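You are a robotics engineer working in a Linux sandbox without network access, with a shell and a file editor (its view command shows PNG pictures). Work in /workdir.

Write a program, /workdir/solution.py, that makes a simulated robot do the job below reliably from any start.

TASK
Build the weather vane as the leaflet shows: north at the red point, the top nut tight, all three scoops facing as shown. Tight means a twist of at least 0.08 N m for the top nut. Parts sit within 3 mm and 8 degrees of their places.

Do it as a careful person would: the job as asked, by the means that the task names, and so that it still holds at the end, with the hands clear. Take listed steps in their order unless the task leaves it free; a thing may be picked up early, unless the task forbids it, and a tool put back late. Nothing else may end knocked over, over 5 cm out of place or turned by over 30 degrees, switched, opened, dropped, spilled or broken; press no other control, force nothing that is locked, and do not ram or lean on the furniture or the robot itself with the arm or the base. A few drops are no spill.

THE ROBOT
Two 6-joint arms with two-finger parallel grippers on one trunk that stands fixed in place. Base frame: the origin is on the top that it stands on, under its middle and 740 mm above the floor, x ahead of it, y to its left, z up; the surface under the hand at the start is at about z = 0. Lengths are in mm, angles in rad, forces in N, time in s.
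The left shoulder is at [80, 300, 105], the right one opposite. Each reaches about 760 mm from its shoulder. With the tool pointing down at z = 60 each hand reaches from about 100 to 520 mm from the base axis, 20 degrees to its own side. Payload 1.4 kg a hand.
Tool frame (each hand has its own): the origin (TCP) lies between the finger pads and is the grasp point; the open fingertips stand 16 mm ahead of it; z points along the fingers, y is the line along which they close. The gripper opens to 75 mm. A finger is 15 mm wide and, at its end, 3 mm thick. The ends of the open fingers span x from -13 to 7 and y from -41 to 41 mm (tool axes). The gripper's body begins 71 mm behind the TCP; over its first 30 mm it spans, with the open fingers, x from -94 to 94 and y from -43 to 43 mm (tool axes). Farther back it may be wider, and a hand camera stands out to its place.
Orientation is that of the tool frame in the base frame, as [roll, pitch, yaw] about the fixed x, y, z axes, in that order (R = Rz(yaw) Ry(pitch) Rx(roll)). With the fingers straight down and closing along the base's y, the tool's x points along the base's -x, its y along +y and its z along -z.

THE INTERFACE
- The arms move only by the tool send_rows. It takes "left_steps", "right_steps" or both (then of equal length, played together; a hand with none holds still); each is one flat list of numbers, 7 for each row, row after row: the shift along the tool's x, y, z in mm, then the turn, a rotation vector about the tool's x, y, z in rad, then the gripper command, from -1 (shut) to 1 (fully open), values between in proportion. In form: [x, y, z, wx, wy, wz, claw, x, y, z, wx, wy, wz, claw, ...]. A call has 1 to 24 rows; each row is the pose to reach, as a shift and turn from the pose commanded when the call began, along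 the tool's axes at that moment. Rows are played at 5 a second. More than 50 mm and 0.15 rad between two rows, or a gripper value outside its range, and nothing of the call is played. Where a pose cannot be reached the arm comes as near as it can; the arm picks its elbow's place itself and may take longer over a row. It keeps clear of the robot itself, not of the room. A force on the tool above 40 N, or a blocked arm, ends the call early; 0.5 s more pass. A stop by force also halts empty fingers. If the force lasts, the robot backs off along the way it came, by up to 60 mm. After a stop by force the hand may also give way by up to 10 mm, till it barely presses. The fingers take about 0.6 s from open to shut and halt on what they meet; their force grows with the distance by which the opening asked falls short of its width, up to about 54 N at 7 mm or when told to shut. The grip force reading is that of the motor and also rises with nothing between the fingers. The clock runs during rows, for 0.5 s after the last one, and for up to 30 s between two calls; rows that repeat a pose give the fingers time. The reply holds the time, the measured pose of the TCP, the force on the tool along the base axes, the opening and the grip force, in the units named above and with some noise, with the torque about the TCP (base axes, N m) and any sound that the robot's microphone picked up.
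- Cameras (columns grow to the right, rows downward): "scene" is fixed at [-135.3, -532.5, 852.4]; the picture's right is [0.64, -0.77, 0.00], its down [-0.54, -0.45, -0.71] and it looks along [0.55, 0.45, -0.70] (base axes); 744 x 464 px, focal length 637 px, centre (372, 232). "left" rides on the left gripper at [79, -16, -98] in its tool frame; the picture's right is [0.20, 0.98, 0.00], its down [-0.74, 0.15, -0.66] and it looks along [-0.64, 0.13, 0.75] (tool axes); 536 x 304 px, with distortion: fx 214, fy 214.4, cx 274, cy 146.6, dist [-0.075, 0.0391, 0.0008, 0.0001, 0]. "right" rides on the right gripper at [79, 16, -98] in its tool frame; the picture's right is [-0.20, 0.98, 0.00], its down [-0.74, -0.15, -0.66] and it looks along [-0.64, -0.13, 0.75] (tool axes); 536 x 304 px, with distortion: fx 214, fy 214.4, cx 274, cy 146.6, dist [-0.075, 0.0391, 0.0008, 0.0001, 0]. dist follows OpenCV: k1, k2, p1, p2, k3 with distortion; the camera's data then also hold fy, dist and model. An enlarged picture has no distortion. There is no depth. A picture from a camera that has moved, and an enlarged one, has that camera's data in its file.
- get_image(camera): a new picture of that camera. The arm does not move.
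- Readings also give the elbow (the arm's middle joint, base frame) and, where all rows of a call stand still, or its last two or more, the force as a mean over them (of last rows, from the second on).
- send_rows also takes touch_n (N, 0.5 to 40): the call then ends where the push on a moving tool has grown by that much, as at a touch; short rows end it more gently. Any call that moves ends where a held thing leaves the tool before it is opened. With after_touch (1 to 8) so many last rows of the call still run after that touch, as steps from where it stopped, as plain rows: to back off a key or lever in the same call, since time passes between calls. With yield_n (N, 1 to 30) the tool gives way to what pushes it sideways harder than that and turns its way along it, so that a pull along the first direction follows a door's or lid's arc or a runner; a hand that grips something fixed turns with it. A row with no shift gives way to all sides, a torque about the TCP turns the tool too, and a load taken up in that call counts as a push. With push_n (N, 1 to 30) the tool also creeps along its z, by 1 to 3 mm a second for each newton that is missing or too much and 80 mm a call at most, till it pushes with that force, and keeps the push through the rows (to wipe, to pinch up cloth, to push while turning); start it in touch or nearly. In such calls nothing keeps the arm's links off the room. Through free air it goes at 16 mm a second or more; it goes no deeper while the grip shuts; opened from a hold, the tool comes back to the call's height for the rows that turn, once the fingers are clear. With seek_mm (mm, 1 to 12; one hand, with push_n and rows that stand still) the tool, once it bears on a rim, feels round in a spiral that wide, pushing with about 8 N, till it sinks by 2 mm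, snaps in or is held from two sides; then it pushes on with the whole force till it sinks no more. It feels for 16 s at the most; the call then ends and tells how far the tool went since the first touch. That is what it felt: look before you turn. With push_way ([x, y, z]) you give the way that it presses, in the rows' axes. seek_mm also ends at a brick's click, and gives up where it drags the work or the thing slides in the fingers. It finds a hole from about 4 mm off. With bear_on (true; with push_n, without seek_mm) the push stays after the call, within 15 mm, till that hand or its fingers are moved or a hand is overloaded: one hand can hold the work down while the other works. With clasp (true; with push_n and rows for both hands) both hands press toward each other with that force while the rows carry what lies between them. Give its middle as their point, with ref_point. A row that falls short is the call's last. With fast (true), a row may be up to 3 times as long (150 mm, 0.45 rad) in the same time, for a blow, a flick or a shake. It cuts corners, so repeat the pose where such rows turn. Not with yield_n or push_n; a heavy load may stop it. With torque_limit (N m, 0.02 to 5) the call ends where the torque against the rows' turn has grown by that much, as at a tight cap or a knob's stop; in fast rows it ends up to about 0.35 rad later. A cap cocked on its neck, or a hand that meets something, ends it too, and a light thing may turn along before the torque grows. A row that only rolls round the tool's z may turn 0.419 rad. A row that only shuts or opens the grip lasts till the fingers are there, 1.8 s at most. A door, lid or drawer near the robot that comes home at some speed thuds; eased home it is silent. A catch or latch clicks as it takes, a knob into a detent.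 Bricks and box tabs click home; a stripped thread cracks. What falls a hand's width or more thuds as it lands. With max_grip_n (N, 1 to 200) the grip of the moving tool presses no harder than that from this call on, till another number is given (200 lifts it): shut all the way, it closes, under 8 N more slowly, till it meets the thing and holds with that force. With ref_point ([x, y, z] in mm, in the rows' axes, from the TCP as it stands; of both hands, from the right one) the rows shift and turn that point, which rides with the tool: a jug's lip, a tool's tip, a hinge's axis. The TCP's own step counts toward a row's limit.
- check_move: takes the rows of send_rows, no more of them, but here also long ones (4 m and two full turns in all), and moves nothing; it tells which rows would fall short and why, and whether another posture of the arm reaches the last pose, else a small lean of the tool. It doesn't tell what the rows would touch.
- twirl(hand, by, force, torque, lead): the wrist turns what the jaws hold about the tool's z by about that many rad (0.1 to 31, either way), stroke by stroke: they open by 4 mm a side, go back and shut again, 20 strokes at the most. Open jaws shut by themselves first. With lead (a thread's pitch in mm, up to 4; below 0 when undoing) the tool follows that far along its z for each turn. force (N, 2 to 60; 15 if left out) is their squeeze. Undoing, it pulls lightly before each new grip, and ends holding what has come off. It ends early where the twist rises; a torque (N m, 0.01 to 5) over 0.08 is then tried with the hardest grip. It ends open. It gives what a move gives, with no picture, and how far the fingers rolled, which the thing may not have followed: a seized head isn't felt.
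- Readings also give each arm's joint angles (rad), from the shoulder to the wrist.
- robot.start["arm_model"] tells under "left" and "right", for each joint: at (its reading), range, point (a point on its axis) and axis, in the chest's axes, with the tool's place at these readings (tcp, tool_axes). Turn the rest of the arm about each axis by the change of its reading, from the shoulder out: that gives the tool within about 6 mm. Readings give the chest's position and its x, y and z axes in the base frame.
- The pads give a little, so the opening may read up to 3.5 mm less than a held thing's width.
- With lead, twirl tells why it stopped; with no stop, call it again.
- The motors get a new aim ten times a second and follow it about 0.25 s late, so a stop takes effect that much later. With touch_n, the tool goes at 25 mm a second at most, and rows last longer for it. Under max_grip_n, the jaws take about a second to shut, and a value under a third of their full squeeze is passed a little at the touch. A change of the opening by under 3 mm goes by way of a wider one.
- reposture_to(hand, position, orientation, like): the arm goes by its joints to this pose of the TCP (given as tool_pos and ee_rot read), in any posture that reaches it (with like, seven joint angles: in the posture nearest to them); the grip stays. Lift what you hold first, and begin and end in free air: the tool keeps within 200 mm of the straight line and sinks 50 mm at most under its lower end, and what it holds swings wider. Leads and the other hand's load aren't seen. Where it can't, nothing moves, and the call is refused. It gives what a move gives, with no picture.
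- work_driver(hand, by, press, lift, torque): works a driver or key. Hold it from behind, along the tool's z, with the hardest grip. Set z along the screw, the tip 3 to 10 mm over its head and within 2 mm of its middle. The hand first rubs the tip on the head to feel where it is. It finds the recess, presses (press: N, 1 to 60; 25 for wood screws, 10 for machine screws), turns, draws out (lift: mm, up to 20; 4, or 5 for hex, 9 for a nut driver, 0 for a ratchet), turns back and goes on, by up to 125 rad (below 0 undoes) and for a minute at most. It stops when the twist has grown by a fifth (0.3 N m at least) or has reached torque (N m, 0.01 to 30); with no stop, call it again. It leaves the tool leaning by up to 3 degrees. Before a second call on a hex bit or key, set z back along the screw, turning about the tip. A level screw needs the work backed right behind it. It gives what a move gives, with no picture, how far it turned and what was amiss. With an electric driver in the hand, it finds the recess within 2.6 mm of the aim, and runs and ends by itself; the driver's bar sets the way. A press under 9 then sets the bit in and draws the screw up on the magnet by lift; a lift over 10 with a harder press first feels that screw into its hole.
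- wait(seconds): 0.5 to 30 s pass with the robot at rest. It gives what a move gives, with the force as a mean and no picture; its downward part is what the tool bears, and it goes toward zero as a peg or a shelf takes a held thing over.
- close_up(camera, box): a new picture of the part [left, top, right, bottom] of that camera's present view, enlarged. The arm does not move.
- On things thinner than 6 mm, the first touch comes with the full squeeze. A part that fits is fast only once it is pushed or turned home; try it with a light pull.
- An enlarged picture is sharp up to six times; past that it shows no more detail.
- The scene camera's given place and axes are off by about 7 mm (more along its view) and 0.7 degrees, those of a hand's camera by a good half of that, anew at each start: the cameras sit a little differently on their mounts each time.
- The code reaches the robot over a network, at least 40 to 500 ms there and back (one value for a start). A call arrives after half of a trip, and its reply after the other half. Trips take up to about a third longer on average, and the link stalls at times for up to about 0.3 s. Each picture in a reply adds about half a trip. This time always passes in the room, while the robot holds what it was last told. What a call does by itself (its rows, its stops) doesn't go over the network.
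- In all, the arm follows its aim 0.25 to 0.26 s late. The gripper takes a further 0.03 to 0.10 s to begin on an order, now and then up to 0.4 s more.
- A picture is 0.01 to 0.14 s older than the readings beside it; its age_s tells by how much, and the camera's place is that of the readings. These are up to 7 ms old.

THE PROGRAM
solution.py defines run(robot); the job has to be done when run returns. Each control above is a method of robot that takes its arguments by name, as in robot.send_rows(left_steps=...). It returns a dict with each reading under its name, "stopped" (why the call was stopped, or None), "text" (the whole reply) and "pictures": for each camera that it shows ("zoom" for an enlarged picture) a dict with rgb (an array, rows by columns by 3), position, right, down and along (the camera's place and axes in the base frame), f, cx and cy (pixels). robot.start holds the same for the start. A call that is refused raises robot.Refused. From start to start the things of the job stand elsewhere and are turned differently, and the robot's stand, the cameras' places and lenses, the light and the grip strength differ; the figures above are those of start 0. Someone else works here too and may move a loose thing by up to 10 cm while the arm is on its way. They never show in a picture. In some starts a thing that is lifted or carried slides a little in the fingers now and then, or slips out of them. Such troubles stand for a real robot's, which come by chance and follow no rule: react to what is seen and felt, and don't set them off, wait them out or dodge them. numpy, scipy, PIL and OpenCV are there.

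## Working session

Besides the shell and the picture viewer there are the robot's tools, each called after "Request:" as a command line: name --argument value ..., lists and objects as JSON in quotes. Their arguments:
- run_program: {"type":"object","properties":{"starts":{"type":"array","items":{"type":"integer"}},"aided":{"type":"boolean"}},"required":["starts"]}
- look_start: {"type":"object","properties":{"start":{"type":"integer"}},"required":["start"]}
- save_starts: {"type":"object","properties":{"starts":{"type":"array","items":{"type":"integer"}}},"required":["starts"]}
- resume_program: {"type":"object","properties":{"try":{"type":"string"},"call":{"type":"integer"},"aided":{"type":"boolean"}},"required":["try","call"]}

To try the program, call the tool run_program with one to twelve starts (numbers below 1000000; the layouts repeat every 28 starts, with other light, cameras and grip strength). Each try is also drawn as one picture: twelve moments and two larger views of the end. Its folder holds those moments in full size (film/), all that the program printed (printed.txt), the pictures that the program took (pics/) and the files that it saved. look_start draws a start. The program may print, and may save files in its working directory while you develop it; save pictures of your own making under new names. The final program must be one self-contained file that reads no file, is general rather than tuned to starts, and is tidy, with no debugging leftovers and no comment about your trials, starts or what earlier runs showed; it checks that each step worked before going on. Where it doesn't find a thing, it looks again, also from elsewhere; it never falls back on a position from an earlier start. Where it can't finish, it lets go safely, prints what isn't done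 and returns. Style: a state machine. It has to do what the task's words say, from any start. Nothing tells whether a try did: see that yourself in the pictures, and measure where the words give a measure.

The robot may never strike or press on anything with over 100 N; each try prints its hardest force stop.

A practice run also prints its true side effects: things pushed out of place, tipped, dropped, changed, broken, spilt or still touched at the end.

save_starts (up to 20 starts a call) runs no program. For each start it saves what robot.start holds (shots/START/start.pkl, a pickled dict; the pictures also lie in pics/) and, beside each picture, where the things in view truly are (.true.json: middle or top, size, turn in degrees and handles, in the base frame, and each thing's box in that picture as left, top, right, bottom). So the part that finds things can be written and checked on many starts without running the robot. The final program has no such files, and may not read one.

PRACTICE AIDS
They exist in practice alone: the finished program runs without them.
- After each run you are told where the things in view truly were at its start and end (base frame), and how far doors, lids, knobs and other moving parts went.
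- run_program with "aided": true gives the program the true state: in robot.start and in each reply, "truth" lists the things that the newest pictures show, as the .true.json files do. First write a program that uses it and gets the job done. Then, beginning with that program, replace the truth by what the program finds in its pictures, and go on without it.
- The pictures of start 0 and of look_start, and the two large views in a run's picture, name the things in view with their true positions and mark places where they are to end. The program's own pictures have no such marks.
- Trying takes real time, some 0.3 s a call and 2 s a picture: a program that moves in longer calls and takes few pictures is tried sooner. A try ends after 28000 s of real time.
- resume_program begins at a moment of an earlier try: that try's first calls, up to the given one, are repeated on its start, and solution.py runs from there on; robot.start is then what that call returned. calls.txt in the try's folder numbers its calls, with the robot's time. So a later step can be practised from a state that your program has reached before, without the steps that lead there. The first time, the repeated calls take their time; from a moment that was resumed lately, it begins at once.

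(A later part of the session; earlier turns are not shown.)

```bash
cd /workdir; cat src/i_find.py; python3 tmp/lg.py 028_start205 455 475 | sed 's/F \[[^]]*\]//g' | cut -c1-400;  python3 tmp/lg.py 028_start207 440 480 | sed 's/F \[[^]]*\]//g' | cut -c1-400
```

```text
# ---------------------------------------------------------------- finding the loose parts

# The colours of the parts against grey, as log(red / green) and log(blue / green).
HUES = {'scoop': (0.62, -0.6), 'nut': (-0.34, 0.48), 'north': (0.75, -0.06), 'south': (-0.26, 0.41),
        'east': (0.2, -0.98), 'west': (-0.43, -0.31)}
NEAREST, FARTHEST, WIDEST = 110.0, 630.0, 600.0


# The ways in which a part may stand or lie: pitch, roll, period and step of its yaw in degrees, and how odd it is.
RESTS = {'scoop': [(-75, 0, 360, 15, 0), (-54, 0, 360, 15, 0), (-105, 0, 360, 15, 0), (0, 0, 360, 15, 0),
                   (90, 0, 360, 15, 0.03), (-40, -70, 360, 20, 0.03), (-40, 70, 360, 20, 0.03)],
         'sleeve': [(0, 0, 1, 1, 0), (90, 0, 180, 7.5, 0)],
         'nut': [(0, 0, 1, 1, 0), (180, 0, 1, 1, 0.04), (90, 0, 360, 20, 0.04)],
         'arrow': [(0, 0, 360, 5, 0), (180, 0, 360, 5, 0.04), (0, 90, 360, 5, 0.04), (0, -90, 360, 5, 0.04)],
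         'wheel': [(0, 0, 120, 5, 0), (180, 0, 120, 5, 0.15)],
         **dict.fromkeys(SIGNS, [(0, 0, 180, 12, 0), (90, 0, 360, 10, 0.02), (55, 0, 360, 15, 0.06),
                                 (0, 90, 360, 12, 0.08), (0, 180, 180, 12, 0.1)])}
# The ways in which a part is laid down, likewise.
STEADY = {'scoop': [(-75, 0, 360, 30, 0)], 'sleeve': [(0, 0, 360, 45, 0), (180, 0, 360, 45, 0), (90, 0, 360, 30, 1.5)],
          'nut': [(0, 0, 360, 30, 0), (180, 0, 360, 45, 1.5), (90, 0, 360, 45, 2.5)],
          'arrow': [(0, 0, 360, 20, 0), (180, 0, 360, 30, 1.5)], 'wheel': [(0, 0, 360, 20, 0)],
          **dict.fromkeys(SIGNS, [(90, 0, 360, 30, 0), (-90, 0, 360, 30, 0)])}


@functools.cache
def turns_of(rest):
    pitch, roll, period, step, _ = rest
    return [rot(Z * yaw * DEG) @ rot(Y * pitch * DEG) @ rot(X * roll * DEG) for yaw in np.arange(0, period, step)]


def laid(shape, turn, place):
    """The pose of a shape, so turned, that has its middle above a place and its lowest point level with it."""
    corners = np.vstack(shape.corners) @ turn.T
    return pose(place - np.r_[(turn @ shape.middle)[:2], corners[:, 2].min()], turn)


def hue_match(view, kind):
    """Which pixels have a part's colour; an overexposed one may be farther off."""
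    if kind not in view.layers:
        hue = np.array(HUES[kind])
        along, across = (view.chroma @ way / (hue @ hue) for way in (hue, hue[::-1] * [-1, 1]))
        leeway = np.where(view.rgb.max(2) > 247, 0.52, 0.33)
        view.layers[kind] = (along > 0.45) & (np.abs(across) < leeway * along)
    return view.layers[kind]


def silhouette(view, shape, T):
    mask = np.zeros(view.known.shape, np.uint8)
    for corners in shape.corners:
        pixels = np.clip(view.project(apply(T, corners)), -5000, 5000).round().astype(np.int32)
        cv2.fillConvexPoly(mask, cv2.convexHull(pixels), 1)
    return mask > 0


def colour_share(view, kind, T):
    """How much of what is in sight of a part, at this pose, has its colour."""
    points = apply(T, SHAPES[kind].core)
    pixels = view.project(points[view.sees(points)]).round().astype(int)
    if not len(pixels):
        return 0.0
    if kind in HUES:
        return float(hue_match(view, kind)[pixels[:, 1], pixels[:, 0]].mean())
    grey = np.abs(view.chroma[pixels[:, 1], pixels[:, 0]]).max(1) < 0.2
    lightness = view.log[pixels[:, 1], pixels[:, 0]].mean(1) - np.quantile(view.log, 0.7)
    return float(np.mean(grey & (lightness < -0.2 if kind == 'arrow' else lightness > -0.7)))


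def overflow(view, kind, T, inner=1.5, outer=5.0):
    """How much of the part's colour lies in a band just outside its outline at this pose."""
    if kind not in HUES:
        return 0.0
    outside = cv2.distanceTransform((~silhouette(view, SHAPES[kind], T)).astype(np.uint8), cv2.DIST_L2, 3)
    outside *= (T[:3, 3] - view.eye) @ view.pose[:3, 2] / view.f
    rim = (outside > inner) & (outside < outer) & ~view.known
    return float(hue_match(view, kind)[rim].mean()) if rim.any() else 0.0


def mask_known(room, view, things, rest=False):
    """Marks the pixels that show these things; with rest, also those that show the arms or lie beyond the table."""
    width, height = view.size
    pixels = np.stack(np.meshgrid(np.arange(1, width, 3), np.arange(1, height, 3)), -1)
    points = view.on_level(pixels.reshape(-1, 2), BOARD_TOP)
    known = np.zeros(len(points), bool)
    if rest:
        known |= (points[:, 0] < NEAREST - 40) | (points[:, 0] > FARTHEST + 40)
        known |= np.abs(points[:, 1] - room.board.pose[1, 3]) > WIDEST + 30
        known |= behind_balls(view.balls + [0, 0, 0, 2.5], view.eye, points)
        known |= pixels[..., 1].ravel() > view.centre[1] + PALM * view.f
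    for thing in things:
        back = inv(thing.pose)
        known |= thing.shape.hides(apply(back, view.eye), apply(back, points), 3)
    known = cv2.morphologyEx(known.reshape(pixels.shape[:2]).astype(np.uint8), cv2.MORPH_CLOSE, np.ones((3, 3)))
    view.known |= cv2.dilate(cv2.resize(known, (width, height), interpolation=cv2.INTER_NEAREST), np.ones((5, 5))) > 0
    view.layers = {}


def coloured_leads(room, view, kind):
    """Places where a patch of a part's colour lies."""
    patches = cv2.morphologyEx((hue_match(view, kind) & ~view.known).astype(np.uint8), cv2.MORPH_CLOSE, np.ones((5, 5)))
    _, _, stats, middles = cv2.connectedComponentsWithStats(patches)
    places = view.on_level(middles[1:], 28)
    areas = stats[1:, cv2.CC_STAT_AREA] * ((places - view.eye) @ view.pose[:3, 2] / view.f) ** 2
    return [places[i] for i in np.argsort(-areas) if 110 < areas[i] < 6000 and room.in_the_open(view.eye, places[[i]])[0]][:4]


def plain_leads(room, view, kind, fallen):
    """Places where the outline of a part without colour suits the edges that nothing else explains."""
    allowed, shape = functools.partial(room.in_the_open, view.eye), SHAPES[kind]
    edges = np.max([view.edges(1.0, 0, sector) for sector in range(0, 8, 2)], 0) > 0.45
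    points = view.on_level(np.argwhere(edges)[:, ::-1], 20)
    local = np.abs(apply(inv(room.board.pose), points) - room.board.shape.middle) - room.board.shape.half
    points = points[(np.abs(local[:, :2].max(1)) > 10) & (np.linalg.norm(points - view.eye, axis=1) < 600) & allowed(points)]
    cells, members = np.unique(np.round(points[:, :2] / 80), axis=0, return_inverse=True)
    counts = np.bincount(members.ravel(), 0.15 + 0.85 * allowed(points, [room.leaflet]))
    cells, places = 80 * cells[np.argsort(-counts)[:np.sum(counts > 8)]], []
    for rest in (rest for rest in RESTS[kind] if fallen or not rest[4]):
        found = []
        for cell in cells[:max(8, 300 // len(turns_of(rest)))]:
            starts = [laid(shape, turn, np.r_[cell, room.floor(np.r_[cell, 0])]) for turn in turns_of(rest)]
            found += slide(shape, starts, view, 52, 1, 2.0, True, allowed)
        for lead in sorted(found, key=lambda f: -f.score)[:3]:
            places.append((lead.score - rest[4] - 0.08 * (kind == 'sleeve' and rest[0] != 0), apply(lead.pose, shape.middle)))
    places = [place for score, place in sorted(places, key=lambda entry: -entry[0]) if score > 0.3]
    return [place for i, place in enumerate(places) if all(norm(place - other) > 25 for other in places[:i])][:3]


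def in_rack(room, T):
    """Whether a part stands upright in a slot of the racks."""
    return T[2, 2] > 0.96 and abs(apply(inv(room.racks.pose), T[:3, 3])[0] - RACK_X) < 11 and \
        room.racks.shape.gap(apply(inv(room.racks.pose), np.r_[T[:2, 3], BOARD_TOP + RACK_TOP][None]), 10)[0] < 2


def at_rest(room, shape, T, eye):
    """T moved along the line of sight until the part lies on what is under it, and what that tells of its pose."""
    standing = shape is SHAPES['scoop'] and T[2, 2] > 0.9
    if standing:
        T = pose(T[:3, 3], swing(T[:3, 2], Z) @ T[:3, :3])
    sight, plugged = unit(apply(T, shape.middle) - eye), in_rack(room, T)
    for _ in range(2):
        corners = apply(T, np.vstack(shape.corners))
        T = shifted(T, sight * (corners[:, 2] - room.floor(corners) - RACK_FLOOR * plugged).min() / max(-sight[2], 0.3))
    propped = np.ptp([room.floor(corners + 8 * way) for way in (X, -X, Y, -Y)]) > 0
    propped |= min(t.shape.gap(apply(inv(t.pose), corners), 10).min() for t in (room.racks, room.base)) < 8
    height, tilt = (2.5, 3) if plugged or standing else (6, 8) if propped else (1.5, 1.5)
    if shape is SHAPES['scoop'] and not standing:
        height, tilt = max(height, 2.5), 20
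    return T, stiffness((8, 8, height), np.array([tilt, tilt, 15]) * DEG)


def stem_seen(view, T):
    """From 1 where a scoop's stem shows at this pose, by 0 where it would be hidden, to -1 where it is lacking."""
    points = apply(T, np.linspace([STEM_BACK, 0, STEM_END + 1], [STEM_BACK, 0, -20], 18))
    sights, hue = unit(points - view.eye), np.array(HUES['scoop'])
    shown = (np.linalg.norm(np.cross(sights, T[:3, 3] - view.eye), axis=1) > 21) & view.sees(points)
    bands = points + np.array([0, -7, 7])[:, None, None] * unit(np.cross(sights, T[:3, 2]))
    stem, *beside = view.sample(view.chroma, view.project(bands)) @ hue / (hue @ hue)
    excess = stem - np.minimum(np.maximum(*beside), 0.45)
    return float(np.clip(excess / 0.09 - 1, -1, 1) @ shown / len(points))


def rim_missed(view, T):
    """Seen from the front, the inner edge of a scoop's rim passes for its dome; the rim then lies outside the outline."""
    return overflow(view, 'scoop', T, 0.4, 1.6)


def best_spin(kind, T, views):
    """T turned about the axis of a cup or hub until what stands out from it suits the views."""
    if kind == 'scoop':
        spins = [T @ pose(turn=rot(X * angle * DEG)) for angle in range(0, 360, 4)]
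        shown = np.array([sum(stem_seen(view, P) for view in views) for P in spins])
        return spins[np.argmax(shown + (np.roll(shown, 1) + np.roll(shown, -1)) / 2)]
    found = slide(SHAPES[kind], [T @ spin(angle * DEG) for angle in range(-60, 61, 2)], views[-1], 3, 1, 0.8)
    return pose(T[:3, 3], found[0].pose[:3, :3]) if found else T


def overlap(room, shape, T):
    """How much of a part, at this pose, would be inside the racks, the base or another part."""
    points = apply(T, shape.skin[::9])
    points = points[points[:, 2] > BOARD_TOP + RACK_TOP] if in_rack(room, T) else points
    solids = [t for t in room.obstacles() if isinstance(t.shape, Shape) and t.shape is not SHAPES['scoop']]
    return float(np.mean(np.min([Block.gap(t.shape, apply(inv(t.pose), points), 0) for t in solids], 0) < -2))


def identify(room, view, kind, place, reach):
    """The best fit of a part, in whatever way it lies, near a place in a view."""
    shape, fits = SHAPES[kind], []

    def colour(T):
        merit = -0.6 * overflow(view, kind, T)
        if kind == 'scoop':
            facing = T[:3, 0] @ unit(view.eye - T[:3, 3])
            merit += 0.3 * stem_seen(view, T) - 0.5 * rim_missed(view, T) + 0.06 * max(facing, 0) ** 2
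        return merit

    def attempt(start, oddness, tries, reaches=(5, 3, 1.5, 1)):
        anchor, prior = at_rest(room, shape, start, view.eye)
        found = best_fit(shape, [anchor], [view], prior, None, tries, 0.7, reaches, colour)
        found.info = found.info + prior
        merit = found.score * min(1, found.share / 0.45) + colour(found.pose) - oddness - overlap(room, shape, found.pose)
        fits.append((merit - 0.01 * abs(difference(found.pose, anchor)[2]), oddness, found))
        fits.sort(key=lambda entry: -entry[0])

    for rest in RESTS[kind]:
        starts = [laid(shape, turn, np.r_[place[:2], room.floor(place)]) for turn in turns_of(rest)]
        middle = apply(starts[0], shape.middle)
        starts = [shifted(T, view.on_level(view.project(place), middle[2]) - middle) for T in starts]
        for start in slide(shape, starts, view, reach, 2 if rest[4] else 3, 1.5, True):
            attempt(start.pose, rest[4], 0 if rest[4] else 2)
    if not fits:
        return Fit(np.eye(4))
    if kind == 'scoop':
        cups = sorted(fits, key=lambda entry: 0.3 * stem_seen(view, entry[2].pose) - entry[0])
        for _, _, found in fits[:2] + cups[:3]:
            attempt(best_spin(kind, found.pose, [view]), 0, 3, (2, 1.5, 1))
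    attempt(fits[0][2].pose, fits[0][1], 10)
    return fits[0][2]


def follow_lead(room, arm, thing, place, reach):
    """Enlarges the picture round a place, and takes the thing to be there if that bears it out."""
    size = 2 * norm(thing.shape.half) + reach
    thing.pose = None
    view = room.screen(arm.look(place + box(size, size, 1.6 * thing.shape.half[2]), 0))
    mask_known(room, view, [t for t in room.obstacles() if t in room.things])
    found = identify(room, view, thing.kind, place, reach)
    show('lead ' + thing.kind, view, [(thing.shape, found.pose)], found, upright(place))
    needed = {'sleeve': (0.55, 0.45, 0.55), 'arrow': (0.42, 0.3, 0.4), 'wheel': (0.42, 0.3, 0.4)}.get(thing.kind, (0.33, 0, 0.33))
    if (np.greater((found.score, found.least, found.share), needed).all() and colour_share(view, thing.kind, found.pose) > 0.55
            and overflow(view, thing.kind, found.pose) < 0.17 and overlap(room, thing.shape, found.pose) < 0.15):
        thing.note(found)
    return thing.pose is not None


def search_picture(room, arm, fallen):
    """Takes a picture and follows up all that may be a missing part in it."""
    view = room.screen(arm.look())
    show('survey', view, [])
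    mask_known(room, view, [thing for thing in room.obstacles() if thing in room.things], True)
    for kind in (*HUES, 'arrow', 'wheel', 'sleeve'):
        if kind == 'arrow':
            mask_known(room, view, [room.racks] if fallen else [room.racks, room.base])
        for thing in [t for t in room.things if t.kind == kind and t.pose is None]:
            leads = coloured_leads(room, view, kind) if kind in HUES else plain_leads(room, view, kind, fallen)
            if not any(follow_lead(room, arm, thing, place, 28) for place in leads):
                break
            mask_known(room, view, [thing])
    return view


def survey(room, wanted, fallen, near=None):
    """Looks over the whole table, beginning near a place, until the wanted things are found."""
    ys = room.board.pose[1, 3] + np.linspace(30 - WIDEST, WIDEST - 30, 24)
    unseen = np.array([(x, y, 25) for x in np.linspace(NEAREST + 20, FARTHEST - 30, 10) for y in ys])
    unseen = unseen[room.gaps(unseen[:, None], np.zeros(1), room.obstacles(but=[room.board, room.racks])) > 12]
    for _ in range(12):
        if not len(unseen) or all(thing.pose is not None for thing in wanted):
            return
        close = np.linalg.norm(unseen[:, None] - unseen, axis=2) < 190
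        best = close.sum(1).argmax() if near is None else np.linalg.norm(unseen - near, axis=1).argmin()
        patch, middle, near = unseen[close[best]], unseen[best], None
        arm = room.arms[int(middle[1] + room.random.uniform(-60, 60) < 0)]
        room.send_away(room.other(arm))
        eyes, _, elevation, distance = room.around(patch.mean(0), (260, 400), (45 * DEG, 85 * DEG))
        costs = np.abs(distance - 340) / 300 + np.abs(elevation - 65 * DEG) + room.random.uniform(0, 0.3, len(eyes))
        done = np.linalg.norm(unseen - middle, axis=1) < 60
        if room.visit(arm, patch, eyes, costs, margin=22):
            view = search_picture(room, arm, fallen)
            rays = unseen - view.eye
            done |= view.sees(unseen, 25) & (np.linalg.norm(rays, axis=1) < 520) & (unit(rays)[:, 2] < -0.6)
        unseen = unseen[~done]


def inspect(room, thing):
    """Looks at a loose part from close by; if it is not there, it counts as missing."""
    centre, size = thing.centre, norm(thing.shape.half)
    points = thinned(thing.corners, 12) + 3 * Z
    for arm in sorted(room.arms, key=lambda a: norm(centre[:2] - [60, 300 * a.side])):
        eyes, _, elevation, distance = room.around(centre, (150 + size / 2, 300), (30 * DEG, 80 * DEG))
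        flat = np.abs(unit(eyes - centre) @ thing.pose[:3, 0]) < 0.4
        costs = distance / 200 + np.abs(elevation - 55 * DEG) + flat * (thing.kind in (*SIGNS, 'scoop'))
        if room.visit(arm, points, eyes, costs, margin=18, subject=[thing]):
            return follow_lead(room, arm, thing, centre, 24)
    return True

= 0463_carry_scoop t=885 | 174 held scoop 0.45 [0.4 0.0 -0.3 7.0 0.8 -2.7] 
= 0464_put_down_scoop t=885 | [466 t893] guide [0 -1] h=-2.2  w 37.7 27.2 [-1.7 -1.6 0.4 -0.1 0.5 -0] | [467 t895] guide [0. -0.] h=-1.8  w 37.7 27.2 [-1.4 -1.4 0.4 -0.1 0.4 -0] | >>> Setback: the scoop had to be laid down again. 
= 0469_recover_scoop t=897 
= 0469_choose_scoop t=897 | 175 wheel 0.69 [-0.2 1.1 0.6 -0.0 0.0 -0.1] 
= 0472_locate_scoop t=901 | 176 lead scoop 0.50 [3.6 1.4 12.0 -94.0 -28.7 -122.4] 
= 0474_prepare_scoop t=905 | plan scoop right cost 0.5 lean 76 turn 0.0 plan 
= 0474_take_scoop t=905 | 177 look scoop 0.60 [-1.1 0.9 1.1 -0.0 0.1 0.7] | [482 t920] shut  w 38.2 27.0 

= 0448_carry_scoop t=982 | 164 held scoop 0.53 [0.1 -0.3 -1.3 0.4 8.9 -0.6] 
= 0449_put_down_scoop t=982 | [452 t995] guide [0 -1] h=-3.5  w 38.3 26.2 [-3.7 -0.9 0.2 -0.2 0.9 -0] | [453 t996] guide [0. -0.] h=-2.9  w 38.3 26.3 [-3.2 -0.5 0.2 -0.2 0.7 -0] | >>> Setback: the scoop had to be laid down again. 
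= 0455_recover_scoop t=1000 
= 0455_choose_scoop t=1000 | 165 wheel 0.72 [-0.8 0.7 -0.2 -0.0 -0.0 -0.2] 
= 0458_locate_scoop t=1004 | 166 lead scoop 0.54 [0.4 2.8 12.7 -94.2 -27.9 -123.6] 
= 0460_prepare_scoop t=1008 | plan scoop right cost 0.7 lean 75 turn 0.0 plan 
= 0460_take_scoop t=1008 | 167 look scoop 0.61 [-0.3 0.4 1.1 -0.1 0.4 0.7] | [468 t1025] shut  w 38.6 31.0 
= 0469_carry_scoop t=1027 | 168 held scoop 0.53 [0.1 0.1 -0.8 3.1 2.1 -0.1] 
= 0470_put_down_scoop t=1027 | [472 t1034] guide [0 -1] h=-2.5  w 38.6 31.3 [-2.7 -1.1 1.0 -0.2 0.8 -0] | [473 t1036] guide [0. -0.] h=-1.7  w 38.6 31.2 [-1.9 -0.6 0.8 -0.1 0.6 -0.1] | >>> Setback: the scoop had to be laid down again. 
= 0475_recover_scoop t=1039 
= 0476_choose_scoop t=1041 | 169 wheel 0.75 [-0.3 0.9 0.1 -0.0 -0.0 0.3] 
= 0479_locate_scoop t=1046 | 170 lead scoop 0.58 [3.8 1.4 12.6 -94.7 -22.0 -121.8] 
```

```bash
cd /workdir; grep -l Traceback runs/02[5-8]_start*/log.txt; grep -n "^\s*\(show\|report\|note\|checkpoint\)(" src/*.py | cut -c1-110; awk 'length>124{print FILENAME":"FNR": "length}' src/*.py | wc -l; awk 'length>130{print FILENAME":"FNR": "$0}' src/*.py; python3 -c "import pyflakes" ; cat tmp/watchdog.py; cat tmp/mk.py
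```

```text
src/h_cal.py:124:        note('base', arm.name, round(found.score, 2), difference(found.pose, base) * [1, 1, 1
src/h_cal.py:141:        note('base shift', round(found.score, 2), step * [1, 1, 1, 57, 57, 57])
src/i_find.py:228:    show('lead ' + thing.kind, view, [(thing.shape, found.pose)], found, upright(place))
src/i_find.py:239:    show('survey', view, [])
src/k_work.py:114:    show('anchor', view, [(target.shape, found.pose)], found, target.pose)
src/k_work.py:125:    show('look ' + thing.kind, view, [(thing.shape, found.pose)], found, thing.pose)
src/k_work.py:175:        show('held ' + thing.kind, view, [(thing.shape, found.pose)], found, thing.pose)
src/k_work.py:193:        show('wheel', view, [(wheel.shape, found.pose)], found, wheel.pose)
src/k_work.py:244:    note('in socket', miss)
src/k_work.py:284:    show('check ' + thing.kind, view, [(thing.shape, found.pose)], found, seat)
src/l_hand.py:46:    report(arm, 'shut')
src/l_hand.py:125:        report(self.arm, 'guide %s h=%.1f' % (self.state[[2, 8]], self.height), self.seat @ 
src/l_hand.py:299:        note('stroke', round(height, 1), 'torque', arm.reading('wrist_torque')[2], 'idle', r
src/m_states.py:26:                checkpoint(self, state)
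src/m_states.py:29:                note(traceback.format_exc() if isinstance(trouble, ValueError) else '')
src/m_states.py:105:        note('plan', thing.kind, self.plan.arm.name, 'cost %.1f lean %.0f' % (best[0], ang
src/m_states.py:125:            note('refused')
28
src/g_room.py:97:             tip = self.raised(branch[-1] + random.normal(0, spread, 6) * [0.8, 0.6, 0.8, 0.8, 0.6, 0.6], random.uniform(0, spread))
src/h_cal.py:88:     room.fixtures.append(Thing('unknown', Block(np.vstack([box((150, 900), 1600, (0, 175)), box((600, 900), 1600, (0, 300))])), np.eye(4)))
src/j_grip.py:46:                 add(lean_turn(heading, lean), spun(np.array([42.0, 0, 4]), (heading + 180 * (heading % 120 > 0)) * DEG), 8, 2.5, ((8, 0),))
src/j_grip.py:223:         return next((poses[i] for i in np.argsort(costs)[:80] if np.isfinite(costs[i]) and roomy(i, 0, 1) and roomy(i, 1, 0)), None)
src/j_grip.py:232:             settings = [(self.totals[i, k] + planner.room_to_set(self.taker, planner.grips[i], planner.widths[i], self.goal, k), k)
src/j_grip.py:238:                     return Plan(self.taker, meeting, planner.grips[i], planner.widths[i], self.SPARE, self.goal, k, cost + extras[i])
src/m_states.py:105:         note('plan', thing.kind, self.plan.arm.name, 'cost %.1f lean %.0f' % (best[0], angle_between(self.plan.grip[:3, 2], -Z) / DEG), 'turn', round(self.plan.turn / DEG, 1), best[2].__name__)


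# ---- development only: wall-clock watchdog
def _guard(seconds):
    import os, sys, threading, time, ctypes, traceback
    ident = threading.get_ident()
    def watch():
        threading.Event().wait(seconds)
        print('WATCHDOG'); traceback.print_stack(sys._current_frames()[ident], file=sys.stdout); sys.stdout.flush()
        ctypes.pythonapi.PyThreadState_SetAsyncExc(ctypes.c_ulong(ident), ctypes.py_object(KeyboardInterrupt))
        threading.Event().wait(30)
        os._exit(3)
    threading.Thread(target=watch, daemon=True).start()
_inner_run = run
def run(robot):
    _guard(LIMIT)
    return _inner_run(robot)
# kinematic dry run of the state machine: python3 mk.py STATE.pkl   (run inside a scratch folder)
import sys,glob,pickle,time; sys.path[:0]=['/workdir/tmp']
from mock import Mock
for _f in sorted(glob.glob('/workdir/src/*.py'))+['/workdir/tmp/dev.py']: exec(compile(open(_f).read(),_f,'exec'))
show=report=lambda *a,**k:None
LINES=[]
print=builtins.print
def note(*a): LINES.append(' '.join(map(str,a)))
CUR=['']; SPENT={}; LAST=[time.process_time()]
def checkpoint(b,state):
    SPENT[CUR[0]]=SPENT.get(CUR[0],0)+time.process_time()-LAST[0]; LAST[0]=time.process_time(); CUR[0]=state.__name__; B[0]=b; STROKES[0]=0
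B=[None]; STROKES=[0]
class M(Mock):
    def send_rows(s,**k):
        r=Mock.send_rows(s,**k)
        for h in ('left','right'):
            if h+'_steps' in k:
                r[h+'_wrist_torque']=[0,0,0]
                if k[h+'_steps'][-1]==-1:
                    arm=B[0].room.arms[h=='right']
                    r[h+'_grip_width']=25 if CUR[0]=='tighten' else 0 if CUR[0]=='turn' else B[0].plan.width-1.5
                    if CUR[0]=='tighten': STROKES[0]+=1; r[h+'_wrist_torque']=[0,0,0.2*(B[0].room.part('nut').pose[2,3]<159.1)]
        return r
survey=lambda *a,**k:None
def inspect(room,thing):
    centre, size = thing.centre, norm(thing.shape.half)
    for arm in sorted(room.arms, key=lambda a: norm(centre[:2] - [60, 300 * a.side])):
        eyes, _, elevation, distance = room.around(centre, (150 + size / 2, 300), (30 * DEG, 80 * DEG))
        if room.visit(arm, thinned(thing.corners, 12) + 3 * Z, eyes, distance / 200 + np.abs(elevation - 55 * DEG), margin=18, subject=[thing]): break
    return True
look_at=lambda room,arm,thing:thing.pose
def fit_held(room,arm,views):
    arm.held.pose=arm.tool@arm.grip; return True
read_wheel=lambda *a:True
anchor=lambda *a:True
sight_fitted=lambda room,arm,thing:Fit(thing.pose,.8)
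_pi=plug_in; plug_in=lambda a,s,p,w:_pi(a,s,p._replace(stray=99),w) or True
_sv=side_view
def side_view(*a):
    r=_sv(*a)
    if len(r)<2: note('NO SIDE VIEW')
    return r
def setup(path):
    m=M(0); st=pickle.load(open(path,'rb'))
    for h,a in zip(('left','right'),st['arms']):
        m.r[h+'_tool_pos']=list(a['aim'][:3,3]); m.r[h+'_ee_rot']=list(Rotation.from_matrix(a['aim'][:3,:3]).as_euler('xyz')); m.r[h+'_grip_width']=a['opening']
        m.M[h]=a['mount']
    m.start=m.r; b=Builder(m); b.room,_=load(m,path); b.calibrated=True
    return m,b

def layout(n):
    m,b=setup('/workdir/runs/018_start56/cal.pkl'); room=b.room; tr=all_truth(n); rnd=np.random.default_rng(n)
    room.things=[Thing(k,SHAPES[k]) for k in ORDER]
    c=[t for t in tr if 'base' in t['name']][0]['centre']; room.set_base(upright((c[0],c[1],11))); used=[]
    for th in room.things:
        c=[t for t in tr if th.kind in t['name'] and not any(t is u for u in used)]
        if not c:
            th.pose=laid(th.shape,rot(Y*-75*DEG) if th.kind=='scoop' else np.eye(3),np.array([300+50*len(used)%150,-330,11.])); used.append(None); note('GUESS',th.kind); continue
        t=c[0]; used.append(t); place=np.r_[t['centre'][:2],t['foot_top_z'][0]]
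        if th.kind=='scoop':
            th.pose=laid(th.shape,rot(Z*(t['yaw']+90)*DEG)@rot(-Y*t['tilt']*DEG),place)
            if t['tilt']>20: th.pose=laid(th.shape,th.pose[:3,:3],np.r_[place[:2],room.floor(place)])
        elif th.kind=='sleeve' and t['tilt']>45: th.pose=laid(th.shape,rot(Z*t['yaw']*DEG)@rot(Y*np.pi/2),np.r_[place[:2],t['centre'][2]-9])
        elif th.kind=='wheel': th.pose=upright(np.r_[place[:2],max(place[2],room.floor(place))],t['yaw']*DEG)
        else: th.pose=laid(th.shape,rot(Z*(t['yaw']*DEG+(np.pi/2 if th.kind in SIGNS else 0))),place)
    return m,b
def summary(tag,m):
    odd=[l for l in LINES if l and not l.startswith('stroke') and (not l.startswith('plan') or not l.endswith(' plan') or float(l.split()[4])>2.8)]
    print(tag,'t%.0f'%m.r['clock'],{k:round(v) for k,v in SPENT.items() if v>12} or '','; '.join(l.replace('plan ','').replace(' turn 0.0','').replace(' plan','').replace('cost ','').replace('lean ','/').replace('left','L').replace('right','R') for l in odd),flush=True)
if __name__=='__main__':
  for n in sys.argv[1:]:
    LINES.clear(); SPENT.clear(); m,b=layout(int(n)); b.MOST_SETBACKS_A_PART=2
    b.run(b.choose); summary(n,m)Traceback (most recent call last):
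  File "<string>", line 1, in <module>
    import pyflakes
ModuleNotFoundError: No module named 'pyflakes'
```

```bash
cd /workdir; cat tmp/dr.py; cd tmp/m_start0; (timeout 200 python3 ../dr.py 11 40 2>&1 | cut -c1-170 > ../o1.txt) & (timeout 200 python3 ../dr.py 12 40 2>&1 | cut -c1-170 > ../o2.txt); wait; cat ../o1.txt ../o2.txt | grep -c OK; cat ../o1.txt ../o2.txt | grep -v "^OK"
```

```text
# dropped part planning test: python3 ../dr.py seed count [kind]
import sys
exec(open('/workdir/tmp/mk.py').read().split("if __name__")[0])
seed,count=int(sys.argv[1]),int(sys.argv[2]); rnd=np.random.default_rng(seed)
for trial in range(count):
    LINES.clear(); SPENT.clear(); n=int(rnd.integers(28)); m,b=layout(n); room=b.room; b.MOST_SETBACKS_A_PART=2
    kinds=sys.argv[3:] or ['north','sleeve','arrow','wheel','nut','scoop','scoop','east']
    kind=kinds[rnd.integers(len(kinds))]; idx=ORDER.index(kind)+(int(rnd.integers(3)) if kind=='scoop' else 0)
    for t in room.things[:idx]:
        g=goal_of(room,t); t.pose=g.poses[rnd.integers(len(g.poses))]; t.fitted=True
    b.tight=True; th=room.things[idx]; rest=RESTS[kind][rnd.integers(len(RESTS[kind]))]
    if kind in SIGNS: rest=RESTS[kind][1]
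    th.pose=None
    for _ in range(1000):
        p=np.r_[room.base.pose[:2,3]+rnd.normal(0,[80,150]),0]; p[2]=room.floor(p)
        T=laid(th.shape,rot(Z*rnd.uniform(0,7))@rot(Y*rest[0]*DEG)@rot(X*rest[1]*DEG),p); pts=apply(T,th.shape.skin)
        if p[0]>130 and room.floor(pts).max()<=p[2] and min(Block.gap(t.shape,apply(inv(t.pose),pts),0).min() for t in room.obstacles(but=[room.board]) if t.kind!='sweep')>0.5: break
    th.pose=T; b.thing=th; b.check=lambda:None; b.check.__name__='check'; b.finish=lambda:None
    sv=survey; survey=lambda room,w,*a: setattr(th,'pose',T)
    t0=time.process_time(); b.run(b.locate)
    print('OK ' if th.fitted else 'BAD',n,kind,rest[:2],(p-room.base.pose[:3,3]).round(),'cpu%.0f'%(time.process_time()-t0),end=' '); summary('',m)
67
Setback: no grip is found for the north.
Setback: no grip is found for the north.
Setback: no grip is found for the north.
BAD 13 north (90, 0) [  84. -131.    0.] cpu5  t6  
Setback: the nut does not go in.
Setback: the nut does not go in.
Setback: the nut does not go in.
BAD 19 nut (0, 0) [-154.  -11.  -11.] cpu2  t63  base shift 0.16 [14.77 28.18  0.    0.    0.   -1.72]
Setback: the north had to be laid down again.
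Setback: the nut does not go in.
Setback: the nut does not go in.
Setback: the nut does not go in.
BAD 12 nut (0, 0) [  43. -218.    0.] cpu3  t67  base shift 0.16 [-36.98 -37.77   0.     0.     0.     0.21]
Setback: the nut does not go in.
Setback: the nut does not go in.
Setback: the nut does not go in.
BAD 24 nut (90, 0) [ -82. -105.    0.] cpu2  t75  base shift 0.11 [ 40.26 -17.69   0.     0.     0.    -1.16]
Setback: the nut does not go in.
Setback: the nut does not go in.
Setback: the nut does not go in.
BAD 0 nut (90, 0) [ -41. -237.    0.] cpu2  t71  base shift 0.1 [ 33.88 -11.62   0.     0.     0.     0.86]
Setback: no grip is found for the wheel.
Setback: no grip is found for the wheel.
Setback: no grip is found for the wheel.
BAD 13 wheel (180, 0) [ 290. -192.  -11.] cpu7  t7  
Setback: the nut does not go in.
Setback: the nut does not go in.
Setback: the nut does not go in.
BAD 21 nut (0, 0) [ 84. 202.   0.] cpu3  t66  GUESS scoop; base shift 0.17 [-0.24 13.84  0.    0.    0.    2.76]
Setback: the north had to be laid down again.
Setback: the north had to be laid down again.
Setback: the nut does not go in.
Setback: the nut does not go in.
Setback: the nut does not go in.
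BAD 12 nut (0, 0) [-134.  313.    0.] cpu2  t74  base shift 0.11 [ 27.85 -15.58   0.     0.     0.     0.02]
Setback: the nut does not go in.
Setback: the nut does not go in.
Setback: the nut does not go in.
BAD 26 nut (0, 0) [ 74. 187.   0.] cpu3  t64  base shift 0.15 [18.42 12.6   0.    0.    0.   -0.94]
Setback: the nut does not go in.
Setback: the nut does not go in.
Setback: the nut does not go in.
BAD 7 nut (180, 0) [ 132. -445.    0.] cpu7  t81  nut R 5.7 /180_handover; base shift 0.15 [ 46.95 -10.68   0.     0.     0.     0.22]
Setback: no grip is found for the arrow.
Setback: no grip is found for the arrow.
Setback: no grip is found for the arrow.
BAD 14 arrow (0, -90) [148. -16.   0.] cpu9  t7  GUESS nut
Setback: the nut does not go in.
Setback: the nut does not go in.
Setback: the nut does not go in.
BAD 15 nut (90, 0) [  97. -158.    0.] cpu3  t81  base shift 0.14 [42.89  6.34  0.    0.    0.    0.28]
Setback: the nut does not go in.
Setback: the nut does not go in.
Setback: the nut does not go in.
BAD 13 nut (0, 0) [ -75. -122.    0.] cpu3  t71  base shift 0.15 [ 34.8  -16.59   0.     0.     0.     0.82]
```

```bash
cd /workdir; sed -i 's/^_sv=side_view/OFF_MAST=99\n_sv=side_view/' tmp/mk.py; cd tmp/m_start0; (timeout 250 python3 ../dr.py 21 45 east north 2>&1 | cut -c1-170 > ../o1.txt) & (timeout 250 python3 ../dr.py 22 45 west south east 2>&1 | cut -c1-170 > ../o2.txt); wait; cat ../o1.txt ../o2.txt | grep -c OK; cat ../o1.txt ../o2.txt | grep "^BAD"; grep "^OK" ../o1.txt | head -20 | cut -c1-130
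```

```text
89
BAD 18 west (90, 0) [-69. -77.   0.] cpu11  t7  
OK  8 north (90, 0) [ -64. -120.    0.] cpu6  t56  north R 7.9 /90_handover; in socket [-0.04  0.04]
OK  19 north (90, 0) [47. 96.  0.] cpu4  t54  north L 7.9 /90_handover; in socket [-0.04 -0.04]
OK  23 east (90, 0) [103.  94.   0.] cpu4  t57  east L 8.2 /100_handover; in socket [-0.07 -0.05]
OK  21 east (90, 0) [ -69. -177.    0.] cpu3  t53  GUESS scoop; east R 7.3 /90_handover; in socket [-0.04  0.06]
OK  19 north (90, 0) [  32. -101.    0.] cpu4  t58  north R 7.5 /90_handover; in socket [-0.06  0.05]
OK  8 east (90, 0) [ -23. -205.    0.] cpu6  t59  east R 9.4 /90_handover; in socket [-0.02  0.04]
OK  16 north (90, 0) [-21. 201.   0.] cpu5  t54  GUESS scoop; north L 7.9 /90_handover; in socket [-0.05 -0.06]
OK  13 east (90, 0) [ -84. -108.    0.] cpu7  t55  east R 8.0 /90_handover; in socket [-0.05  0.06]
OK  18 north (90, 0) [ 53. 140.   0.] cpu4  t54  north L 8.0 /90_handover; in socket [-0.03 -0.03]
OK  22 north (90, 0) [-68. 191.   0.] cpu3  t54  north L 7.7 /100_handover; in socket [-0.04 -0.04]
OK  8 north (90, 0) [ 59. 158.   0.] cpu4  t52  north L 17.4 /100_handover; in socket [-0.06 -0.05]
OK  11 east (90, 0) [ -28. -126.    0.] cpu4  t54  east R 8.0 /90_handover; in socket [-0.04  0.06]
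OK  16 north (90, 0) [-111.   39.    0.] cpu6  t62  GUESS scoop; north R 7.5 /90_handover; in socket [-0.05  0.05]
OK  5 east (90, 0) [  1. 191.   0.] cpu5  t58  GUESS scoop; east L 7.2 /90_handover; in socket [-0.07 -0.05]
OK  8 east (90, 0) [ -65. -132.    0.] cpu5  t55  east R 7.8 /90_handover; in socket [-0.03  0.04]
OK  11 north (90, 0) [ 55. 187.   0.] cpu4  t53  north L 7.9 /90_handover; in socket [-0.05 -0.04]
OK  13 east (90, 0) [ -35. -306.    0.] cpu6  t55  east R 8.0 /90_handover; in socket [-0.05  0.06]
OK  1 north (90, 0) [ 26. 106.   0.] cpu4  t55  north L 7.3 /90_handover; in socket [-0.06 -0.05]
OK  11 north (90, 0) [ 56. -95.   0.] cpu4  t58  north R 7.9 /90_handover; in socket [-0.06  0.05]
OK  25 east (90, 0) [ 88. -86.   0.] cpu5  t60  east R 7.7 /100_handover; in socket [-0.06  0.06]
```

```bash
cd /workdir; awk 'length>120{print FILENAME":"FNR":"$0}' src/*.py | sed 's/^src\///' | grep -v ":\s*\(note\|show\|report\)("
```

```text
d_fit.py:147:        self.offsets = best - reach + np.clip(0.5 * (left - right) / np.minimum(left - 2 * middle + right, -1e-6), -1, 1)
g_room.py:17:        self.info = np.linalg.inv(np.linalg.inv(found.info + stiffness(8, 0.3)) + np.linalg.inv(stiffness(1.8, 1.2 * DEG)))
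g_room.py:88:        arcs = [[start, goal]] + [[start, self.raised((start + goal) / 2, by), goal] for by in (0.1, 0.2, 0.35, 0.5, 0.7)]
g_room.py:97:            tip = self.raised(branch[-1] + random.normal(0, spread, 6) * [0.8, 0.6, 0.8, 0.8, 0.6, 0.6], random.uniform(0, spread))
g_room.py:127:    return Block(np.vstack([box((LEAFLET_FRONT, 450), span, (-11, -11)), box((LEAFLET_FRONT + 109, 450), span, (270, 270))]))
h_cal.py:76:    start = np.concatenate([base[:2, 3], [azimuth(base[:3, 0])]] + [(a.errors - USUAL_ERRORS) / SPREADS for a in room.arms])
h_cal.py:88:    room.fixtures.append(Thing('unknown', Block(np.vstack([box((150, 900), 1600, (0, 175)), box((600, 900), 1600, (0, 300))])), np.eye(4)))
h_cal.py:115:        if not room.visit(arm, points, eyes, distance / 400, margin=22 if sure else 29, taste=sameness if sure else None):
i_find.py:105:    return [places[i] for i in np.argsort(-areas) if 110 < areas[i] < 6000 and room.in_the_open(view.eye, places[[i]])[0]][:4]
i_find.py:114:    points = points[(np.abs(local[:, :2].max(1)) > 10) & (np.linalg.norm(points - view.eye, axis=1) < 600) & allowed(points)]
i_find.py:124:            places.append((lead.score - rest[4] - 0.08 * (kind == 'sleeve' and rest[0] != 0), apply(lead.pose, shape.middle)))
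i_find.py:164:    """Seen from the front, the inner edge of a scoop's rim passes for its dome; the rim then lies outside the outline."""
i_find.py:201:        merit = found.score * min(1, found.share / 0.45) + colour(found.pose) - oddness - overlap(room, shape, found.pose)
i_find.py:229:    needed = {'sleeve': (0.55, 0.45, 0.55), 'arrow': (0.42, 0.3, 0.4), 'wheel': (0.42, 0.3, 0.4)}.get(thing.kind, (0.33, 0, 0.33))
i_find.py:230:    if (np.greater((found.score, found.least, found.share), needed).all() and colour_share(view, thing.kind, found.pose) > 0.55
j_grip.py:26:                add(lean_turn(heading, lean), (0, 0, height), 34, cost + abs(abs(lean) - 90) / 40, ((15.5, 1), (17, 1.3)))
j_grip.py:46:                add(lean_turn(heading, lean), spun(np.array([42.0, 0, 4]), (heading + 180 * (heading % 120 > 0)) * DEG), 8, 2.5, ((8, 0),))
j_grip.py:99:    A daring one lets the hand brush what is near and come within the sweep of the arrow, and the joints near their ends.
j_grip.py:172:        """The cheapest plan for the part as it now lies in the hand, or None; it may come a little closer than planned."""
j_grip.py:197:        """How far the taker, coming in for some of its grips, keeps from the giver, which then lets go and draws back."""
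j_grip.py:223:        return next((poses[i] for i in np.argsort(costs)[:80] if np.isfinite(costs[i]) and roomy(i, 0, 1) and roomy(i, 1, 0)), None)
j_grip.py:232:            settings = [(self.totals[i, k] + planner.room_to_set(self.taker, planner.grips[i], planner.widths[i], self.goal, k), k)
j_grip.py:238:                    return Plan(self.taker, meeting, planner.grips[i], planner.widths[i], self.SPARE, self.goal, k, cost + extras[i])
j_grip.py:247:        ways = [(i, *planner.room_to_take(arm, postures[i], planner.widths[i])) for i in sorted(some, key=costs.item)[:80]]
j_grip.py:254:                plans.append(Plan(arm, start, planner.grips[i], planner.widths[i], spare, ending, 0, cost + onward.cost))
k_work.py:20:        return Goal([base @ upright(STACK[kind] * Z, yaw * DEG) for yaw in range(0, 360, 10)], MAST_TOP - STACK[kind] + 12)
k_work.py:26:    return Goal(poses, WHEEL_SOCKET_TOP - WHEEL_SOCKET_FLOOR + 14, (turns != 0) * (turning or 0) + 0.15 * np.abs(turns), turns)
k_work.py:56:            ways = [(laid(shape, turn, spots[i]), costs[i] + rest[4]) for rest in STEADY[thing.kind] for turn in turns_of(rest)]
k_work.py:68:    spots = thinned(np.array([np.r_[apply(T, shape.middle)[:2], c[:, 2].min()] for T, c in zip(places.poses, corners)]), 20)
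k_work.py:84:            high = (tools[:, 2, :3] @ BODY_BALLS[:, :3].T - BODY_BALLS[:, 3]).min(1) + tools[:, 2, 3] > room.floor(T[:3, 3]) + 3
k_work.py:147:        return np.mean([(colour_share(view, thing.kind, T) if thing.kind in SIGNS else 0) - overflow(view, thing.kind, T)
k_work.py:159:        starts = [tool @ pose((x, 0, z + 6), rot(Y * pitch * DEG)) @ pose(-6 * Z) @ inv(tool) @ T for x, z, pitch in slips]
k_work.py:160:        rough = sorted((fit(thing.shape, start, views, wide, (4, 2), 70, T) for start in starts), key=lambda f: -f.score)
k_work.py:161:        slid = best_fit(thing.shape, [f.pose for f in rough[:4]], views, wide, T, 10, good + 0.08, (3, 2, 1.2, 0.8), colour)
k_work.py:176:    if found.score < 0.22 or max(colour_share(view, thing.kind, found.pose) for view in views) < 0.4 or stem_lacks(found.pose):
k_work.py:190:    fits = [fit(wheel.shape, start, views, prior, (3, 2, 1.2), anchor=pose(wheel.pose[:3, 3], start[:3, :3])) for start in starts]
k_work.py:234:    if norm(difference(arm.grip, grip)[3:]) > 22 * DEG and arm.held.kind not in STACK or arm.grip[:3, 2] @ grip[:3, 2] < 0.9:
k_work.py:239:    """Whether the foot of the held part has gone down in its socket rather than beside it; the wheel may have swung aside."""
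k_work.py:282:        flipped = best_fit(thing.shape, [shifted(seat @ SCOOP_FLIP, h * Z) for h in (0, 6)], [view], prior, tries=4, good=0.6)
l_hand.py:83:        return min(room.clearance(arm, q, load, obstacles, 10).min(), 1) + choice[1] / 30 if slack(q).min() > 0.01 else -np.inf
l_hand.py:112:        """Where the foot is to be after so many rows at least, and the forces with which it is to press; in the seat's frame."""
l_hand.py:183:    """The ways to which the held part can be tilted, in full or in part; the easiest first, then those across from it."""
l_hand.py:248:    if not guide.sink(top - 3.5, 2.5, stage(5, top - 2, 1), stage(4, top - 3.5, 2.5), give=1.6) or guide.offset > OFF_MAST:
l_hand.py:331:            gap = min(gap, room.gaps(centres, radii, rotor[:1], 12).min() + 5, room.gaps(centres, radii, rotor[1:], 12).min() - 2)
m_states.py:32:            if not state or self.setbacks[self.thing] > self.MOST_SETBACKS_A_PART or self.setbacks.total() > self.MOST_SETBACKS:
m_states.py:88:        """Chooses a hand and a grip that take the part to its place: at once, by way of a spot, or of the other hand."""
m_states.py:204:        plug = SCOOP_PLUG if thing.kind == 'scoop' else SIGN_PLUGS[(self.fit_tries - 1) % 3] if thing.kind in SIGNS else None
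m_states.py:218:            home = plug_in(arm, seat, plug, ways[(self.fit_tries - 1) % len(ways)]) and in_socket(room, arm, lookers[0], foot)
m_states.py:240:                if norm(step[:3]) < 2.6 and norm(step[3:5]) < 6 * DEG and (thing.kind in STACK or abs(step[5]) < 7 * DEG):
m_states.py:273:        if self.failed == self.locate or self.failed in (self.fit, self.check, self.tighten) and self.setbacks[thing] % 2 == 0:
```

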